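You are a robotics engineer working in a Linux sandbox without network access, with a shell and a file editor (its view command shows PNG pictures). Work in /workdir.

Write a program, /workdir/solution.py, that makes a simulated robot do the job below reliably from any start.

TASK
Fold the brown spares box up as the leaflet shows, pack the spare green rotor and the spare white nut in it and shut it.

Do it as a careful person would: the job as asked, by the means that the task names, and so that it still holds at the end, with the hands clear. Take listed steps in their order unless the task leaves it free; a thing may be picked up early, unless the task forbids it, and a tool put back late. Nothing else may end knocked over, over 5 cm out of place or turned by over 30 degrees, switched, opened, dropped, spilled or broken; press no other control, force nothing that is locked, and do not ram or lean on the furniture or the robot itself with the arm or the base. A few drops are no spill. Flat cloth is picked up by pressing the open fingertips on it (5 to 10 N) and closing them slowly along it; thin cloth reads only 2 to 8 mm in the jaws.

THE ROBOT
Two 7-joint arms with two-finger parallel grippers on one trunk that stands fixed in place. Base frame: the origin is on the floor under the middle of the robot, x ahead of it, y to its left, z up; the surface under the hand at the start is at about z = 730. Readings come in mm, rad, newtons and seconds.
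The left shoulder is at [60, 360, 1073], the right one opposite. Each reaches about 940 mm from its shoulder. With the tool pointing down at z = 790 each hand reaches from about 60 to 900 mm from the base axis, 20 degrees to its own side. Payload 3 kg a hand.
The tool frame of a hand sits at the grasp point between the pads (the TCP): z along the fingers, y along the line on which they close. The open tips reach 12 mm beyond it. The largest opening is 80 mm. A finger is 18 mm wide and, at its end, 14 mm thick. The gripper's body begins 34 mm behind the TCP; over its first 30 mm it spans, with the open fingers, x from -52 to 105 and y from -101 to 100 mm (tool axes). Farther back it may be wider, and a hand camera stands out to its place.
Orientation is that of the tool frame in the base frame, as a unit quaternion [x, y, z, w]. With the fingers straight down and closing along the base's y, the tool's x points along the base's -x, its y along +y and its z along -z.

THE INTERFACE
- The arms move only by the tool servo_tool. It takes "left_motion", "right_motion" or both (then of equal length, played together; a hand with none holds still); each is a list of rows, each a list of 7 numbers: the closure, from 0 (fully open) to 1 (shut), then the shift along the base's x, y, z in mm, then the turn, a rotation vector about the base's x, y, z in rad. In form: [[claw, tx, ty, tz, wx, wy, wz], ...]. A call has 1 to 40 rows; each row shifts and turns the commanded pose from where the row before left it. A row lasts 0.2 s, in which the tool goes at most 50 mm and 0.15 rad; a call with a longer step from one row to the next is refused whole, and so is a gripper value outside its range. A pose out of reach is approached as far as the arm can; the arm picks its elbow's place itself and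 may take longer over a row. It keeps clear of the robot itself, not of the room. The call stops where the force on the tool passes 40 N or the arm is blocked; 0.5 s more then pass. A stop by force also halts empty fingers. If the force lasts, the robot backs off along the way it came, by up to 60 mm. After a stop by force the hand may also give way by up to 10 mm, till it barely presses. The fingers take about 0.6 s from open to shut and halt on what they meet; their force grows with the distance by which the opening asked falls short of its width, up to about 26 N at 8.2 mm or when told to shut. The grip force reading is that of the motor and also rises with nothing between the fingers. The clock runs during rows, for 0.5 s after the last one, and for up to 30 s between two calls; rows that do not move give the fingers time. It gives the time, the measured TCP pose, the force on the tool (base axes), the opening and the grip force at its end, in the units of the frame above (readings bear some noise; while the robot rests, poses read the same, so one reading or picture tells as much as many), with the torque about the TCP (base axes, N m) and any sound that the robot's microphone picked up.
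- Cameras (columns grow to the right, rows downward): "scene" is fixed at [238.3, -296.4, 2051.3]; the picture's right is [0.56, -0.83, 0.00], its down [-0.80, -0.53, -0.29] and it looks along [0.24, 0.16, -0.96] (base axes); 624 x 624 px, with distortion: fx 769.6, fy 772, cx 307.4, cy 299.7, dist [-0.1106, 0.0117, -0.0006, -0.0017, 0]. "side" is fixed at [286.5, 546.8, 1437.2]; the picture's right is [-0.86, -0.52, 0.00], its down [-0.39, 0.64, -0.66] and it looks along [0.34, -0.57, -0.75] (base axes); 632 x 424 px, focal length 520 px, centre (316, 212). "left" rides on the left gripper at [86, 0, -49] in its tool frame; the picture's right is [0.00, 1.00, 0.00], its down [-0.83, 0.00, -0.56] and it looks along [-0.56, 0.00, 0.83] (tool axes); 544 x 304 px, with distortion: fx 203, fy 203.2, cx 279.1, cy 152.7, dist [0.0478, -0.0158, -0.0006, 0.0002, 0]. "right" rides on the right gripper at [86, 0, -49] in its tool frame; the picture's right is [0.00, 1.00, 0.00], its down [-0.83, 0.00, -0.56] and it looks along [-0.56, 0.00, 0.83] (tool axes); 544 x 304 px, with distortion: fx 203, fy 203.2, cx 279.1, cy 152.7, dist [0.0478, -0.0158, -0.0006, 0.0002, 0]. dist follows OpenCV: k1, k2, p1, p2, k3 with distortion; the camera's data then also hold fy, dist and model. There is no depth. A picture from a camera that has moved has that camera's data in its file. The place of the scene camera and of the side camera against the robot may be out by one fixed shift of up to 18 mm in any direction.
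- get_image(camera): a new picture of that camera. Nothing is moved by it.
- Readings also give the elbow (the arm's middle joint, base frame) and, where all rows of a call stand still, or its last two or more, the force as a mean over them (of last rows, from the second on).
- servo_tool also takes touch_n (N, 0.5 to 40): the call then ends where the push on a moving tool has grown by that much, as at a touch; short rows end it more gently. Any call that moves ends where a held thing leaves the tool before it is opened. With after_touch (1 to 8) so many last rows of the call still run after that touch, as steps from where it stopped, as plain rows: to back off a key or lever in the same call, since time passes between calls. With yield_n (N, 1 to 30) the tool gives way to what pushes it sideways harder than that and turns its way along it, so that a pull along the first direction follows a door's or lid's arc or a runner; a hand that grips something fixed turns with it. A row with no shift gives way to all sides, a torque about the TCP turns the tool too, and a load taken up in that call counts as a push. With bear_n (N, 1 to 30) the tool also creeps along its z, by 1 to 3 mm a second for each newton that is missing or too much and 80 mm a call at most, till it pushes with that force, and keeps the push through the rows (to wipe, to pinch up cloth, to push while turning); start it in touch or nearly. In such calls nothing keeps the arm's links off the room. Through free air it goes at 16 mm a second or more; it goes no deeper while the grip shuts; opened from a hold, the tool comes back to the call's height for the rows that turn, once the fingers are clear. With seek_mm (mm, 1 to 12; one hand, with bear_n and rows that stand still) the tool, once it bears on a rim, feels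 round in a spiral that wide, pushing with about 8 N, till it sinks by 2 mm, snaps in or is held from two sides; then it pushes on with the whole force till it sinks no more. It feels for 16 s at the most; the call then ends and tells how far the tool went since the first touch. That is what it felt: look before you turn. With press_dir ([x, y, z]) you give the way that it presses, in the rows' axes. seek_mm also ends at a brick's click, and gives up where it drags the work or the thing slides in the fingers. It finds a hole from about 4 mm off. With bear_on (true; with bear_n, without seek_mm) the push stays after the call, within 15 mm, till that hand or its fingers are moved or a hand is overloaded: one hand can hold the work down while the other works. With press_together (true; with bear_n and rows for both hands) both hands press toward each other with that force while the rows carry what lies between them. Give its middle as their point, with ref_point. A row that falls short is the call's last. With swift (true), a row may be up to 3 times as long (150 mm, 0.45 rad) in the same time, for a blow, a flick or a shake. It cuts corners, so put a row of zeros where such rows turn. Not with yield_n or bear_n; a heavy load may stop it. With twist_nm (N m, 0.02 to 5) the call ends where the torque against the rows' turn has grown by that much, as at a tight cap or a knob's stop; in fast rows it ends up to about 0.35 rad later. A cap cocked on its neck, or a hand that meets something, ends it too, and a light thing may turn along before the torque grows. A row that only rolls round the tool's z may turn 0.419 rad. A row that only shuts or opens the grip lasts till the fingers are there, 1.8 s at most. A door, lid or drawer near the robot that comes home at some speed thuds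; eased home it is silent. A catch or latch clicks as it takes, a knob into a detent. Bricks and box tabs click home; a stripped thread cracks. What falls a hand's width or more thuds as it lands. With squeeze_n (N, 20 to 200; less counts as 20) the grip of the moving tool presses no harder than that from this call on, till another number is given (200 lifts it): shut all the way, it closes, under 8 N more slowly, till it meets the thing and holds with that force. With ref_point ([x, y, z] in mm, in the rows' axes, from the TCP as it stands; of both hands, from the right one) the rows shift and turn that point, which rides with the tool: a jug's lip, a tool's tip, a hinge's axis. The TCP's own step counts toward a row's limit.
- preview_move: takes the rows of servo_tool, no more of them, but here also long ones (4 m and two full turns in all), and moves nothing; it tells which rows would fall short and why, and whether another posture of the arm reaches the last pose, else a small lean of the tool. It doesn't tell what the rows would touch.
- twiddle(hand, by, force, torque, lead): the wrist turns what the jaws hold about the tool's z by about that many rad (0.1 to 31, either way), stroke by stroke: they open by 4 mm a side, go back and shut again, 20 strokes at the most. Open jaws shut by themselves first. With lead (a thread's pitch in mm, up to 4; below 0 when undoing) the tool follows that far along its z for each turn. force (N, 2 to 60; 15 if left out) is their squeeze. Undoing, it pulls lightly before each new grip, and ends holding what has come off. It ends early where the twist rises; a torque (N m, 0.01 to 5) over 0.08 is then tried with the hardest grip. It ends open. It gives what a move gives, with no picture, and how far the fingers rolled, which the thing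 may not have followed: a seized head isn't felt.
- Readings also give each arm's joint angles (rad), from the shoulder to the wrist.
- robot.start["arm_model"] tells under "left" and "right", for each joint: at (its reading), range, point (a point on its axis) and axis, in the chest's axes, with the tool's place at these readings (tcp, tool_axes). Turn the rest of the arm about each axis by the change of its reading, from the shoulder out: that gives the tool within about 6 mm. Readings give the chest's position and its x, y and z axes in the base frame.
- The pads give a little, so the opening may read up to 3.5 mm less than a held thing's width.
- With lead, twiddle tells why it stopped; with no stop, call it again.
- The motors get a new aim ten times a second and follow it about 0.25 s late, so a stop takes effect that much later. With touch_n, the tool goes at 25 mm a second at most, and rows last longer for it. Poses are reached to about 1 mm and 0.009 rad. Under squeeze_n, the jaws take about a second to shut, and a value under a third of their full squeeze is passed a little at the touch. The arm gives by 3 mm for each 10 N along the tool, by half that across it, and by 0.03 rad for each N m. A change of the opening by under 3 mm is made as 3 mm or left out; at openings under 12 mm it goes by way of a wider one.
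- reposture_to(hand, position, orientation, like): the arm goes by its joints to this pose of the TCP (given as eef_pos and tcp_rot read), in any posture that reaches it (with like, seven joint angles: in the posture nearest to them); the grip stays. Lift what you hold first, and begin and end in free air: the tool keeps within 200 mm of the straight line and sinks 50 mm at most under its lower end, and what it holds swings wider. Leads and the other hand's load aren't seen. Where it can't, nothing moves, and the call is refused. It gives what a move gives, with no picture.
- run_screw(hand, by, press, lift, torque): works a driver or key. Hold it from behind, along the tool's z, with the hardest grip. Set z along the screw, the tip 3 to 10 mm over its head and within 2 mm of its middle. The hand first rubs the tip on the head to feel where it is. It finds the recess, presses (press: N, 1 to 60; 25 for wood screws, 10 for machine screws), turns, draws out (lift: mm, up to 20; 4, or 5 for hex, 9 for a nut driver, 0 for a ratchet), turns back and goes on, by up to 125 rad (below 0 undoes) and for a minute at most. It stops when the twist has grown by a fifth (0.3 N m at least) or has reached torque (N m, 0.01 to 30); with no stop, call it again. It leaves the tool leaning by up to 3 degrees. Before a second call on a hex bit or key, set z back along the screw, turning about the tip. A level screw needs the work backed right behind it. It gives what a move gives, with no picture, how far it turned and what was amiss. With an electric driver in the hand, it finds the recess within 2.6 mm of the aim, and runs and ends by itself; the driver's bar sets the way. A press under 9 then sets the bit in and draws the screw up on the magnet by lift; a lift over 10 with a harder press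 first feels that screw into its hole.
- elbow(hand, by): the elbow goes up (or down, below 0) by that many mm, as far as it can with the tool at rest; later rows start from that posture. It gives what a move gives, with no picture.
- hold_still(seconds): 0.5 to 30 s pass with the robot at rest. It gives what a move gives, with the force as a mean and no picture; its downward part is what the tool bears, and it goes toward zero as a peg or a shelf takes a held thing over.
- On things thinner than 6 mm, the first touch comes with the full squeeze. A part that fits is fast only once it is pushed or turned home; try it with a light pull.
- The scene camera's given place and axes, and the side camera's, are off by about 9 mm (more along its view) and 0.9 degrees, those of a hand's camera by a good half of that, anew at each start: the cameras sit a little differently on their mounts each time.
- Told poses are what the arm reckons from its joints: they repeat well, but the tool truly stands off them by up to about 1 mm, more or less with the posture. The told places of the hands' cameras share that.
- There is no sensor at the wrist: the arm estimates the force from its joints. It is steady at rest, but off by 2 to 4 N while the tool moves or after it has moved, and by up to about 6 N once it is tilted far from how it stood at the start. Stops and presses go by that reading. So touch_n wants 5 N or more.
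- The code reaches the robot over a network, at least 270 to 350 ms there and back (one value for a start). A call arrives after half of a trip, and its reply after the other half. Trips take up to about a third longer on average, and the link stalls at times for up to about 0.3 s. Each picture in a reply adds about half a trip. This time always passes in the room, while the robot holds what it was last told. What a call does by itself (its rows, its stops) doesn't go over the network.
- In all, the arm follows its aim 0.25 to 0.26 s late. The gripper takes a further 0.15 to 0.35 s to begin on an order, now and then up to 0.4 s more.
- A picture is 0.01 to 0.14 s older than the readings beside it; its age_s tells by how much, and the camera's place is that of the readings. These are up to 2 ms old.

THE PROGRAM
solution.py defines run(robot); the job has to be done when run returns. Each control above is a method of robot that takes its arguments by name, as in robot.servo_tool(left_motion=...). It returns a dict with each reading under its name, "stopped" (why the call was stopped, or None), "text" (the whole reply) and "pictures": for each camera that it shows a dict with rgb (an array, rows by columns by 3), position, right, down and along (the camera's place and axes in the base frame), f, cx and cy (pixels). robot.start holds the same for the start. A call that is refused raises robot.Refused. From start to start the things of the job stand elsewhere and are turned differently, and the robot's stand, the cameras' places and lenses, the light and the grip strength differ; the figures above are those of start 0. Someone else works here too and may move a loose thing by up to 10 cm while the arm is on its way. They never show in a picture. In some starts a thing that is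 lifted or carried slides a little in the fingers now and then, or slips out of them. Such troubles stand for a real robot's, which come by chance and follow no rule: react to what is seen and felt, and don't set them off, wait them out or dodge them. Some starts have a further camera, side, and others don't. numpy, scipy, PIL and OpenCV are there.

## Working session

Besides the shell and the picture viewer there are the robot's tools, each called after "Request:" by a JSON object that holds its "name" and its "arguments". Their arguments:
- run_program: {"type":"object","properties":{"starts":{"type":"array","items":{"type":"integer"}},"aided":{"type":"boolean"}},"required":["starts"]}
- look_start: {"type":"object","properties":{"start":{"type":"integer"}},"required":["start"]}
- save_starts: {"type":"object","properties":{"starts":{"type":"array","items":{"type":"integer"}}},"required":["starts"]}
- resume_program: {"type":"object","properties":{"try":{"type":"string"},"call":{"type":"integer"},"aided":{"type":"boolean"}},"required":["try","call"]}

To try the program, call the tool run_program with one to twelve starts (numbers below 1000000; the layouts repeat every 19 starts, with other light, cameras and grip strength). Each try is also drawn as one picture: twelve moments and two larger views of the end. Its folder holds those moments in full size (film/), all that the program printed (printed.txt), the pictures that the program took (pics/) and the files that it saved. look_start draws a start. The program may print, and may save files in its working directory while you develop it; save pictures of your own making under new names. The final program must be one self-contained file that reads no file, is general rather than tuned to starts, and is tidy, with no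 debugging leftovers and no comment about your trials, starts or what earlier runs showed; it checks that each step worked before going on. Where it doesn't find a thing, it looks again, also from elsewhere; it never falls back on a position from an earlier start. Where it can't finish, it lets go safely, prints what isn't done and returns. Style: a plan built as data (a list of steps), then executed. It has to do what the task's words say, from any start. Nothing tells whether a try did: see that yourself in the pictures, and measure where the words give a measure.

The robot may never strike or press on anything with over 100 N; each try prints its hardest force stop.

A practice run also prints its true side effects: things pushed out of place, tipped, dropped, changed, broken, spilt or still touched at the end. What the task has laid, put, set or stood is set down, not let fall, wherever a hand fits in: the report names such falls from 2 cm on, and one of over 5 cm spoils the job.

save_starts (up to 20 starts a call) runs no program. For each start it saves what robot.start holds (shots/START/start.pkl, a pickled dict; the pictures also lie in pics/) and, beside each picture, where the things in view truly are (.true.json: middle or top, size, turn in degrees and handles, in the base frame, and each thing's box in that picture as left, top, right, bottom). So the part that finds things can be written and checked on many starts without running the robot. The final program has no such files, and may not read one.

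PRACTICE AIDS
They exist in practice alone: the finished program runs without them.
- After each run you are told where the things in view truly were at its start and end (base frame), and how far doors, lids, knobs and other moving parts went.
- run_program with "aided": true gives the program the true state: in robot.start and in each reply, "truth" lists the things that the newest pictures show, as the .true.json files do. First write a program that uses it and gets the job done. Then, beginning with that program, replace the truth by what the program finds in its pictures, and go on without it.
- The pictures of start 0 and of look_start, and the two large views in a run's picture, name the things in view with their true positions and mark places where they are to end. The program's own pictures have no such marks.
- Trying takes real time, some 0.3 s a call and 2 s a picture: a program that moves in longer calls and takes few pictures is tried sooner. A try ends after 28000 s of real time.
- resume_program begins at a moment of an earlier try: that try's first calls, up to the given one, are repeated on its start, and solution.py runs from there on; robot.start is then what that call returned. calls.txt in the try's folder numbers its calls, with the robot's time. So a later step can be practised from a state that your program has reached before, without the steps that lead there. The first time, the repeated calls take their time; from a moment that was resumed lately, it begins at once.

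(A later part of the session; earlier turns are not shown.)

```bash
cd /workdir; ls; ls runs | tail -20; cat solution.py
```

```text
__pycache__
card.py
kin.py
lib.py
my
pics
prim.py
runs
shots
solution.py
start0
027_start0
028_start0
029_start0
030_start0
031_start0
032_start0
033_start0
034_start0
035_start0
036_start0
037_start0
038_start0
039_start0
040_start0
041_start0
042_start1
042_start12
042_start3
043_start0
044_start0
import sys; sys.path.insert(0,'/workdir')
from prim import *
def run(robot):
    G=Rig(robot); refresh(G)
    R=tool(180); h='right'; U=52; LI=49.5
    G.go(h,at([0,-200,100],own(h)),at([U,-200,100],R),**Q)
    G.go('left',at([-17,105,100],tool()),**Q)
    hold(G,'left',-17,105,tool(),depth=13); G.boxtruth()
    edge,z=heel(G,h,(U,-144),(0,-1),LI,R,path=[(-6,0),(-6,4),(-9,9),(-13.5,15),(-16.5,21),(-19,25),(-21,29)])
    ys=ysign(R,[0,1,0]); W=42
    def P(v,z,w=W,lean=0): return at([U,v,z],tool(180,0,lean),(0,ys*(w/2+14),11.7),1-w/80)
    def N(v,z,w,lean=0): return at([U,v,z],tool(180,0,lean),(0,ys*w/2,11.7),1-w/80)
    def E(fw,wt,iw,low=6,pre=2,lean=0,dirn=None):
        if fw+wt+iw<85: c=chain(fw,wt,iw,LI)-[0,low]
        else: c=chain(fw,wt,iw,LI-low)
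        a=fw if dirn is None else dirn
        return P(*(c+pre*np.array([cosd(a),-sind(a)])),lean=lean)
    G.go(h,P(-202,3),P(-202,3),P(-202,3),P(-202,3),P(-187,2),E(0,5,17,pre=8),E(0,8,25,pre=11,dirn=20),E(0,8,34,pre=11,dirn=28),step=6,tag='a0')
    G.go(h,E(0,8,44,pre=9,dirn=32),E(0,8,56,pre=7,dirn=35),step=6,tag='a1')
    G.go(h,E(2,16,56,pre=3),E(14,18,56),step=6,tag='a2')
    G.go(h,E(26,18,56),E(38,18,56),step=10,tag='b0')
    G.go(h,E(50,18,56),E(62,18,56),step=10,tag='b')
    G.go(h,E(72,18,56),step=10,tag='c')
    G.go(h,E(81,18,56),step=6,tag='d')
    G.go(h,E(82,30,56),step=6,tag='e')
    G.go(h,E(82,42,56),step=6,tag='f')
    def M(fw,wt,iw,w=W,d=30): return N(*(chain(fw,wt,iw,d)-[0,3]),w)
    G.go(h,M(82,56,56),step=4,tag='g')
    G.go(h,M(82,70,56),step=4,tag='h')
    G.go(h,N(-61,28,36),step=3,tag='i')
    G.go(h,N(-67,21,28),step=3,tag='j')
    G.go(h,N(-73,16,20),step=3,tag='k')
    G.go(h,*[at([U,-85.5,14],R)]*5,squeeze_n=200,tag='pinch')
    G.go(h,*[at([U,-85.5,14],R,g=0.5)]*5,at([U,-85.5,90],R,g=0.5),tag='free')
```

```bash
cd /workdir; cat lib.py; cat prim.py
```

```text
import numpy as np, pickle, cv2, json
from scipy.spatial.transform import Rotation as Ro, Slerp
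from PIL import Image
from kin import hand_gap,hand_pts,Arm
import card
np.set_printoptions(precision=1,suppress=True,linewidth=200)
rad=np.radians
def sind(a): return np.sin(np.radians(a))
def cosd(a): return np.cos(np.radians(a))
def unit(v):
    v=np.array(v,float); return v/np.linalg.norm(v)
def frame(z,y=None,x=None):
    z=unit(z)
    if y is not None:
        y=np.array(y,float); y=unit(y-z*(y@z)); return Ro.from_matrix(np.c_[np.cross(y,z),y,z])
    x=np.array(x,float); x=unit(x-z*(x@z)); return Ro.from_matrix(np.c_[x,np.cross(z,x),z])
def project(pic,P):
    P=np.atleast_2d(P)-pic['position']
    z=P@pic['along']; x=P@pic['right']/z; y=P@pic['down']/z
    d=pic.get('dist')
    if d is not None:
        k1,k2,p1,p2,k3=d; r2=x*x+y*y; k=1+k1*r2+k2*r2*r2+k3*r2**3
        x,y=x*k+2*p1*x*y+p2*(r2+2*x*x), y*k+p1*(r2+2*y*y)+2*p2*x*y
    return np.c_[pic['cx']+pic['f']*x,pic['cy']+pic.get('fy',pic['f'])*y]
HANDS=('left','right')
SHORT={'left side':'LS','right side':'RS','left front ear':'LF','right front ear':'RF','left back ear':'LB','right back ear':'RB','front wall':'FW','wall top':'WT','inner wall':'IW','back wall':'BW','lid':'LID','left lid wing':'LW','right lid wing':'RW','lid flap':'FL'}
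def I(v): return ','.join(str(int(round(x))) for x in v)
class Stop(Exception): pass
def log(*a):
    with open('log.txt','a') as f: print(*a,file=f)
class Rig:
    def __init__(s,robot):
        s.robot=robot; s.r=robot.start; s.truth={}; s.n=0; s.fresh={}; s.strict=True; s.both=False; s.told={}; s.w=110
        s.cmd={h:s.meas(h) for h in HANDS}
        s.g={h:float(np.clip(round(1-s.r[h+'_gripper_width']/80,2),0,1)) for h in HANDS}
        s.take(s.r); s.c=np.zeros(3); s.Rb=Ro.identity()
    def take(s,r):
        s.fresh={}
        for t in r.get('truth') or []:
            n=t['name'].replace('brown spares box ',''); n=SHORT.get(n,n); s.truth[n]=t; s.fresh[n]=t
    def boxtruth(s,z0=730.):
        b=s.truth['brown spares box']; s.c=np.array([*b['centre'][:2],z0]); yaw=[b['yaw']]
        for n,o in (('LS',90),('RS',-90),('FW',180),('BW',0)):
            if n in s.fresh:
                a=s.fresh[n]['axis']; yaw.append((np.degrees(np.arctan2(a[1],a[0]))-o+180)%360-180)
        s.Rb=Ro.from_euler('z',np.mean(yaw),degrees=True)
    def meas(s,h): return np.array(s.r[h+'_eef_pos'],float), Ro.from_quat(s.r[h+'_tcp_rot'])
    def W(s,p,R=None):
        q=s.c+s.Rb.apply(np.array(p,float))
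        return q if R is None else (q,s.Rb*R)
    def B(s,p): return s.Rb.inv().apply(np.array(p,float)-s.c)
    def pic(s,cam,name=None):
        r=s.robot.get_image(camera=cam); s.take(r)
        p=r['pictures'][cam]
        if name: pickle.dump(p,open(name+'.pkl','wb')); Image.fromarray(p['rgb']).save(name+'.png')
        return p
    def news(s,n):
        a=s.fresh[n]['now']
        if abs(a-s.told.get(n,0))>=1: s.told[n]=a; return True
    def angles(s):
        b=s.fresh.get('brown spares box')
        return ' '.join(f"{n}={s.fresh[n]['now']:.0f}" for n in SHORT.values() if n in s.fresh and s.news(n))+(f" box={I(s.B(b['centre']))} y{b['yaw']:.0f}"+(f" t{b['tilt']}" if b['tilt'] else '') if b else '')
    def ang(s): return {n:s.truth[n]['now'] for n in SHORT.values() if n in s.truth}
    def near(s):
        b=s.truth.get('brown spares box'); o=''
        if not b: return o
        c=np.array([*b['centre'][:2],730.]); Rb=Ro.from_euler('z',b['yaw'],degrees=True).inv()
        for h in HANDS:
            p,R=s.meas(h); d=card.clearance(s.ang(),Rb.apply(p-c),(Rb*R).as_matrix(),s.r[h+'_gripper_width'],2)
            o+=''.join(f" {h[0].upper()}:{k}{v:.0f}" for k,v in d.items() if not k.startswith('tip'))
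        return o
    def state(s,hs=HANDS):
        o=''
        for h in hs:
            m=s.meas(h); o+=f" {h[0].upper()} {I(s.B(m[0]))} e {I(s.Rb.inv().apply(m[0]-s.cmd[h][0]))} F {I(s.Rb.inv().apply(s.r[h+'_force']))}"+(f" w{s.r[h+'_gripper_width']:.1f} f{s.r[h+'_finger_force']:.0f}" if 0.3<s.r[h+'_gripper_width']<79 else '')
        return o
    def play(s,paths,step=40,turn=0.12,tag='',quiet=False,**kw):
        """paths: hand -> list of (pos,R,g) in the base frame; equal length"""
        n=len(next(iter(paths.values()))); rows={h:[] for h in paths}; cur={h:s.cmd[h] for h in paths}; ends={h:[] for h in paths}
        for i in range(n):
            k=1
            for h in paths:
                p,R,g=paths[h][i]; d=p-cur[h][0]; w=(R*cur[h][1].inv()).as_rotvec()
                k=max(k,int(np.ceil(np.linalg.norm(d)/step-1e-6)),int(np.ceil(np.linalg.norm(w)/turn-1e-6)))
            for h in paths:
                p,R,g=paths[h][i]; d=p-cur[h][0]; w=(R*cur[h][1].inv()).as_rotvec()
                if g is not None: s.g[h]=g
                for j in range(k):
                    rows[h].append([float(s.g[h]),*map(float,d/k),*map(float,w/k)]); ends[h].append((cur[h][0]+d*(j+1)/k,Ro.from_rotvec(w*(j+1)/k)*cur[h][1]))
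                cur[h]=(p,R)
        N=len(next(iter(rows.values())))
        for a in range(N):
            S=[(*(ends[h][a] if h in paths else s.cmd[h]),80*(1-(rows[h][a][0] if h in paths else s.g[h]))) for h in HANDS]
            if np.linalg.norm(S[0][0]-S[1][0])<300:
                gap=hand_gap(*[(p,R.as_matrix(),w) for p,R,w in S])
                if gap<2: raise Stop(f'hands meet {gap:.0f} at {s.B(S[0][0])} {s.B(S[1][0])}')
        for a in range(0,N,40):
            r=s.robot.servo_tool(**{h+'_motion':rows[h][a:a+40] for h in paths},**kw); s.r=r; s.take(r); s.n+=1
            for h in paths: s.cmd[h]=ends[h][min(N,a+40)-1]
            with open('data.pkl','ab') as f: pickle.dump(({k:v for k,v in r.items() if k not in('pictures','text')},{h:(s.cmd[h][0],s.cmd[h][1].as_quat()) for h in HANDS},tag),f)
            extra=[l for l in r['text'].split('\n') if not l.startswith(('t:','left_','right_','chest ','left joints allow','stops so far','right joints allow'))]
            if not quiet or extra or r['stopped']: log(f"[{r['t']:.0f}] {tag}",s.state(HANDS if s.both else list(paths)),*[x[:s.w] for x in extra],'|',s.angles(),s.near())
            bad=False
            if 'out of reach' in r['text'] and s.strict: raise Stop(r['text'][-400:])
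            if r['stopped'] and 'limit' in r['stopped']:
                for h in HANDS: s.cmd[h]=s.meas(h)
            for h in paths:
                m=s.meas(h)
                if r['stopped'] or 'bear_n' in kw or np.linalg.norm(m[0]-s.cmd[h][0])>20 or (m[1]*s.cmd[h][1].inv()).magnitude()>0.1: s.cmd[h]=m; bad=True
            if bad and 'bear_n' not in kw: break
        return r
    def go(s,h,*pts,**kw):
        """pts in box frame: (p,R,g)"""
        return s.play({h:[(*s.W(p,R),g) for p,R,g in pts]},**kw)
    def go2(s,L,Rr,**kw):
        return s.play({'left':[(*s.W(p,R),g) for p,R,g in L],'right':[(*s.W(p,R),g) for p,R,g in Rr]},**kw)
    def here(s,h): return s.B(s.cmd[h][0]), s.Rb.inv()*s.cmd[h][1]
    def rel(s,h,d,g=None,**kw):
        p,R=s.here(h); return s.go(h,(p+np.array(d,float),R,g),**kw)

D=[0,0,-1]
Q=dict(quiet=True)
def tool(yaw=0,fwd=0,side=0):
    """yaw 0: camera toward the robot; fwd: tips lean away from the robot; side: tips lean to +v"""
    return Ro.from_euler('x',side,degrees=True)*Ro.from_euler('y',-fwd,degrees=True)*Ro.from_euler('z',yaw,degrees=True)*frame(D,x=[-1,0,0])
def at(p,R,pt=(0,0,11.7),g=1):
    """pose that puts the tool-frame point pt at p"""
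    return (np.array(p,float)-R.apply(pt),R,g)
def hold(G,h,u,v,R,g=0,depth=11,z=3,pt=(0,0,11.7),via=70):
    sh=G.B([60,360 if h=='left' else -360,730]); d=np.array([u,v,0])-sh; d[2]=0; d=unit(d)
    G.go(h,at([u,v,z+via],R,pt,g),at([u,v,z+8],R,pt,g),**Q)
    return G.go(h,at([u,v,z],R,pt,g),at(np.array([u,v,z-depth])-0.3*depth*d,R,pt,g),step=5,tag='hold')
def settle(G,h,pose,**kw):
    """go, then cancel the measured height error"""
    G.go(h,pose,**{**kw,'quiet':True}); p,R,g=pose
    e=G.B(G.meas(h)[0])-p
    return np.array([0,0,-e[2]])
def ysign(R,d): return np.sign(R.apply([0,1,0])@np.array(d,float))
def xsign(R,d): return np.sign(R.apply([1,0,0])@np.array(d,float))
from lib import *
OWN={'left':-90,'right':90}
SG={'left':1,'right':-1}
def own(h,lean=0): return tool(OWN[h],0,-SG[h]*lean)
def park(G,h):
    p,R=G.here(h)
    G.go(h,([p[0],p[1],max(p[2],110)],R,None),**Q)
    G.play({h:[(np.array([420,SG[h]*430,950.]),own(h),None)]},**Q)
def refresh(G):
    G.pic('scene'); G.boxtruth()
def drag(G,x,y,yaw=0,gain=1.0,step=10,depth=7):
    spots={'left':np.array([0,230,3.]),'right':np.array([0,-40,3.])}; Rn=Ro.from_euler('z',yaw,degrees=True)
    def P(h,dz,k=0):
        a=G.W(spots[h]); b=np.array([x,y,730.])+Rn.apply(spots[h])
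        return at(a+(b-a)*k+[0,0,dz],own(h))
    G.play({h:[P(h,80),P(h,8)] for h in HANDS},**Q)
    G.play({h:[P(h,-depth)] for h in HANDS},step=5,tag='press')
    G.play({h:[P(h,-depth,gain)] for h in HANDS},step=step,tag='drag')
    G.play({h:[P(h,60,gain)] for h in HANDS},**Q); G.boxtruth(); log('  box at',G.c,G.Rb.as_rotvec(degrees=True)[2])
def heel(G,h,H,o,L,R,dl=7,gap=0.7,top=30,path=None):
    H=np.array(H,float); o=np.array([*o,0.]); pt=(0,14*ysign(R,-o),11.7)
    def P(s,z): return at(np.r_[H,z]+o*s,R,pt,1)
    G.go(h,P(L-22,70),P(L-22,8),**Q)
    G.go(h,P(L-22,0.5),step=3,**Q)
    zc=G.B(G.meas(h)[0])[2]-11.7
    G.go(h,P(L-22,9),P(L+5,9),P(L+5,zc-3+gap+1.5),step=10,**Q)
    z=zc-3+gap+1.5
    for j in range(3):
        e=G.B(G.meas(h)[0])[2]-11.7-(zc-3+gap)
        if abs(e)<0.25: break
        z-=e; G.go(h,P(L+5,z),step=4,**Q)
    r=G.go(h,P(L-1,z),P(L-dl,z+0.5),step=3,tag=f'press zc{zc:.1f} e{e:.1f}')
    edge=(G.B(G.meas(h)[0])-P(0,0)[0])@o; log(f'  edge {edge:.1f}')
    way=path or [(L*cosd(a)-L-5.5,L*sind(a)+0.5) for a in np.linspace(0,top,6)]
    G.go(h,*[P(edge+a,z+b) for a,b in way],step=10,tag='arc')
    G.go(h,P(L+6,way[-1][1]),P(L+6,8),P(L+6,z+1.3),step=12,tag='off')
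    return edge,z
def sweep(G,h,H,o,L,R,name,stops,eng=7,face='y'):
    H=np.array(H,float); o=np.array([*o,0.]); r=L-eng
    pt=(0,14*ysign(R,-o),11.7) if face=='y' else (9*xsign(R,-o),0,11.7)
    def P(s,z): return at(np.r_[H,z]+o*s,R,pt,1)
    def A(a):
        if a<=85: return P(L*cosd(a)+1.5*sind(a)-3,max(4,1.5+L*sind(a)-eng))
        return P(r*cosd(a)-1.0*sind(a),1.5+r*sind(a)-1.5*cosd(a)-2*max(0,-cosd(a)))
    a0=G.truth[name]['now']; p,_=G.here(h)
    G.go(h,(p*[1,1,0]+[0,0,max(p[2],L*sind(a0)+20)],R,1),P(L*cosd(a0)+10,L*sind(a0)+10),P(L*cosd(a0)+10,max(4,1.5+L*sind(a0)-eng)),**Q)
    for a1 in stops:
        G.go(h,*[A(a) for a in np.linspace(a0,a1,int(abs(a1-a0)/8)+2)[1:]],step=10,tag=f'{a1}'); a0=a1
    G.go(h,*[A(a) for a in np.arange(a0,88,-12)],P(22,L-3),P(22,80),step=12,tag='free')



def ear(G,h,su,sv,name,r=36,zt=9,w=58):
    o=np.array([su,0,0.]); e=np.array([0,sv,0.]); g=1-w/80
    def A(a,back=0,z=zt):
        d=cosd(a)*e-sind(a)*o; n=-sind(a)*e-cosd(a)*o
        return at(o*96.5+e*86+(r-w/2)*d-n*(1.5+9+back)+[0,0,z],frame(D,x=-n),g=g)
    def S(u,d,w,z=zt): return at(o*u+e*(86+9-d)+[0,0,z],own(h),g=1-w/80)
    p,R=G.here(h)
    G.go(h,(p*[1,1,0]+[0,0,max(p[2],90)],R,g),A(0,22,90),A(0,22),A(0,12),**Q)
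    G.go(h,*[A(a) for a in np.linspace(0,90,15)],step=12,tag=f'{name}90')
    G.go(h,S(90,30,w),step=8,tag='slide')
    G.go(h,S(90,30,30),tag='half')
    G.go(h,S(96,30,30),S(96,30,0),S(96,30,0),S(96,30,0),S(96,30,0),squeeze_n=20,tag='pinch')
    G.go(h,S(96,30,30),S(90,30,w),S(90,30,w),S(90,30,w),S(90,-8,w),S(90,-8,w,80),step=15,tag='free')

def chain(fw,wt,iw,d,off=1.5):
    """(v,z) of the point d along the inner wall, on its outer face"""
    p=np.array([-89,1.5]); t=0
    for a,L in ((fw,48),(wt,7),(iw,d)):
        t+=a; p=p+L*np.array([-cosd(t),sind(t)])
    return p+off*np.array([-sind(t),-cosd(t)])

def ear2(G,h,su,sv,name,end=-72,z=36):
    R=own(h)
    def S(u,v,z=z): return at([su*u,sv*v,z],R)
    p,_=G.here(h)
    G.go(h,(p*[1,1,0]+[0,0,max(p[2],100)],R,1),S(142,128,90),S(142,128),**Q)
    G.go(h,S(115,130),S(95,130),S(78,124),S(64,113),S(55,99),step=12,tag=name+' a')
    G.go(h,S(52,-end+9),step=8,tag=name)
    G.go(h,S(55,99),S(60,125),S(60,135,90),step=15,tag='free')
```

```bash
cd /workdir; cat card.py; cat kin.py; cat my/L; cat my/C; ls my
```

```text
import numpy as np
from kin import rodr
ZH=1.5
def mir(P): return [(-u,v) for u,v in P]
_side=[(96.5,-86),(145,-86),(145,86),(96.5,86)]
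_fe=[(99.5,-86),(99.5,-146.5),(132,-146.5),(143,-127),(143,-86)]
_be=[(99.5,86),(143,86),(143,141.5),(99.5,141.5)]
_wing=[(92,143),(108,151),(124,168),(133,188),(133,283),(92,298)]
# name: parent, hinge point, outward direction, outline
PANELS={'base':(None,(0,0),(1,0),[(-96.5,-89),(96.5,-89),(96.5,89),(-96.5,89)]),
 'RS':('base',(96.5,0),(1,0),_side),'LS':('base',(-96.5,0),(-1,0),mir(_side)),
 'RF':('RS',(120,-86),(0,-1),_fe),'LF':('LS',(-120,-86),(0,-1),mir(_fe)),
 'RB':('RS',(120,86),(0,1),_be),'LB':('LS',(-120,86),(0,1),mir(_be)),
 'FW':('base',(0,-89),(0,-1),[(-97.5,-89),(-97.5,-137),(97.5,-137),(97.5,-89)]),
 'WT':('FW',(0,-137),(0,-1),[(-96,-137),(-96,-144),(96,-144),(96,-137)]),
 'IW':('WT',(0,-144),(0,-1),[(-94,-144),(-94,-191),(94,-191),(94,-144)]),
 'BW':('base',(0,89),(0,1),[(-97,89),(97,89),(97,137),(-97,137)]),
 'LID':('BW',(0,137),(0,1),[(-92,137),(92,137),(92,305.6),(-92,305.6)]),
 'RW':('LID',(92,220),(1,0),_wing),'LW':('LID',(-92,220),(-1,0),mir(_wing)),
 'FL':('LID',(0,305.6),(0,1),[(-88,305.6),(88,305.6),(76,346),(-76,346)])}
def frames(ang):
    T={}
    for n,(par,H,o,_) in PANELS.items():
        if par is None: T[n]=(np.eye(3),np.zeros(3)); continue
        R0,t0=T[par]; H=np.array([*H,ZH]); R=rodr(np.array([o[1],-o[0],0.]),np.radians(ang.get(n,0)))
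        T[n]=(R0@R,t0+R0@(H-R@H))
    return T
def _fill(P,d=5):
    import cv2
    P=np.array(P,float); out=[]
    for a,b in zip(P,np.roll(P,-1,0)): out+=list(np.linspace(a,b,int(np.linalg.norm(b-a)/2.5)+2))
    lo,hi=P.min(0),P.max(0)
    out+=[(u,v) for u in np.arange(lo[0],hi[0],d) for v in np.arange(lo[1],hi[1],d) if cv2.pointPolygonTest(P.astype('f4'),(u,v),False)>0]
    return np.c_[np.array(out),np.full(len(out),ZH)]
PTS={n:_fill(p[3]) for n,p in PANELS.items()}
def cloud(ang):
    T=frames(ang); return {n:PTS[n]@T[n][0].T+T[n][1] for n in PANELS}
def clearance(ang,p,R,w,lim=3):
    from kin import hand_boxes,sdf
    B=hand_boxes(w); names=['tip','tip','fing','fing','body','body','cube','cam','wrist']; out={}
    for n,P in cloud(ang).items():
        Q=(P-p)@R; Q=Q[np.abs(Q).max(1)<170]
        if not len(Q): continue
        for b,k in zip(B,names):
            if k=='tip' and n=='base': continue
            d=sdf(Q,[b]).min()-1.5
            if d<lim: out[k+'-'+n]=min(d,out.get(k+'-'+n,9))
    return out
import numpy as np, pickle
from scipy.spatial.transform import Rotation as Ro
def rodr(a,t):
    K=np.array([[0,-a[2],a[1]],[a[2],0,-a[0]],[-a[1],a[0],0]])
    return np.eye(3)+np.sin(t)*K+(1-np.cos(t))*K@K
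class Arm:
    def __init__(s,start,h):
        m=start['arm_model'][h]; c=np.array(start['chest position'])
        s.q0=np.array(m['at']); s.lim=np.array(m['range']); s.P=np.array(m['point'])+c
        s.A=np.array(m['axis']); s.A/=np.linalg.norm(s.A,axis=1)[:,None]
        s.tcp=np.array(m['tcp'])+c; s.R0=Ro.from_matrix(np.array(m['tool_axes']).T).as_matrix()
    def fk(s,q):
        R=np.eye(3); t=np.zeros(3); P=[];A=[]
        for i in range(7):
            P.append(R@s.P[i]+t); A.append(R@s.A[i])
            Ri=rodr(s.A[i],q[i]-s.q0[i]); t=t+R@(s.P[i]-Ri@s.P[i]); R=R@Ri
        return R@s.tcp+t,R@s.R0,np.array(P),np.array(A)
    def jac(s,p,P,A): return np.r_[np.cross(A,p-P).T,A.T]
    def ik(s,p,R,q,n=60,qpref=None):
        q=np.array(q,float); W=np.r_[1,1,1,300,300,300.]
        for it in range(n):
            pc,Rc,P,A=s.fk(q)
            e=np.r_[p-pc,Ro.from_matrix(R@Rc.T).as_rotvec()]*W
            J=s.jac(pc,P,A)*W[:,None]
            mid=s.lim.mean(1); half=(s.lim[:,1]-s.lim[:,0])/2
            room=half-np.abs(q-mid)
            g=-np.sign(q-mid)*np.maximum(0,0.35-room)*0.6
            if qpref is not None: g=g+0.05*(qpref-q)*np.array([0,0,1,0,0,0,0])
            Ji=J.T@np.linalg.inv(J@J.T+25*np.eye(6))
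            dq=Ji@e+(np.eye(7)-Ji@J)@g
            m=np.abs(dq).max()
            if m>0.3: dq*=0.3/m
            q=np.clip(q+dq,s.lim[:,0],s.lim[:,1])
            if np.linalg.norm(e)<0.3 and m<3e-3: break
        return q,np.linalg.norm(e)

def hand_boxes(w=0.):
    """(lo,hi) boxes in the tool frame"""
    g=w/2
    B=[((-9,g,-8),(9,g+14,11.7)),((-9,-g-14,-8),(9,-g,11.7)),
       ((-10.5,g,-34),(10.5,g+26,-8)),((-10.5,-g-26,-34),(10.5,-g,-8)),
       ((-22,-101,-50),(22,100,-34)),((-32,-103,-112),(32,101,-50)),
       ((-52,-22,-93),(-29,22,-49)),((30,-22,-70),(105,22,-38)),
       ((-40,-40,-160),(40,40,-100))]
    return [(np.array(a,float),np.array(b,float)) for a,b in B]
def box_pts(lo,hi,d=12):
    ax=[np.linspace(lo[i],hi[i],max(2,int((hi[i]-lo[i])/d)+2)) for i in range(3)]
    P=np.stack(np.meshgrid(*ax,indexing='ij'),-1).reshape(-1,3)
    return P[((np.abs(P-lo)<1e-6)|(np.abs(P-hi)<1e-6)).sum(1)>=1]
_c={}
def hand_pts(w):
    k=round(w)
    if k not in _c: _c[k]=np.vstack([box_pts(*b) for b in hand_boxes(w)])
    return _c[k]
def sdf(P,boxes):
    out=np.full(len(P),1e9)
    for lo,hi in boxes:
        q=np.maximum(lo-P,P-hi); out=np.minimum(out,np.linalg.norm(np.maximum(q,0),axis=1)+np.minimum(q.max(1),0))
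    return out
def hand_gap(a,b):
    (p,R,w),(p2,R2,w2)=a,b
    d1=sdf((hand_pts(w)@R.T+p-p2)@R2,hand_boxes(w2)).min()
    d2=sdf((hand_pts(w2)@R2.T+p2-p)@R,hand_boxes(w)).min()
    return min(d1,d2)
def segd(a,b,c,d):
    t=np.linspace(0,1,25)[:,None]; P=a+(b-a)*t
    u=d-c; k=np.clip((P-c)@u/max(u@u,1e-9),0,1)[:,None]
    return np.linalg.norm(P-c-u*k,axis=1).min()
#!/bin/bash
d=$(ls -d /workdir/runs/* | tail -${N:-1} | head -1); echo $d; cut -c1-${C:-220} $d/log.txt | tail -${1:-200}
#!/bin/bash
# call number of the last call that ended at or before time $1 in try $2
d=$(ls -d /workdir/runs/${2:-*}* | tail -1); awk -v t=$1 '$2<=t+0.6{l=$0} END{print l}' $d/calls.txt
C
L
a.png
b.png
cal.py
chain.py
lay.py
leaf0.png
leaf1.png
leaf2.png
leaf3.png
leaf4.png
leaf5.png
leaf6.png
leaf7.png
leaf8.png
leafs.png
ortho.py
ortho2.py
ortho3.py
scenes0.png
scenes1.png
scenes2.png
stiff.py
tab.py
```

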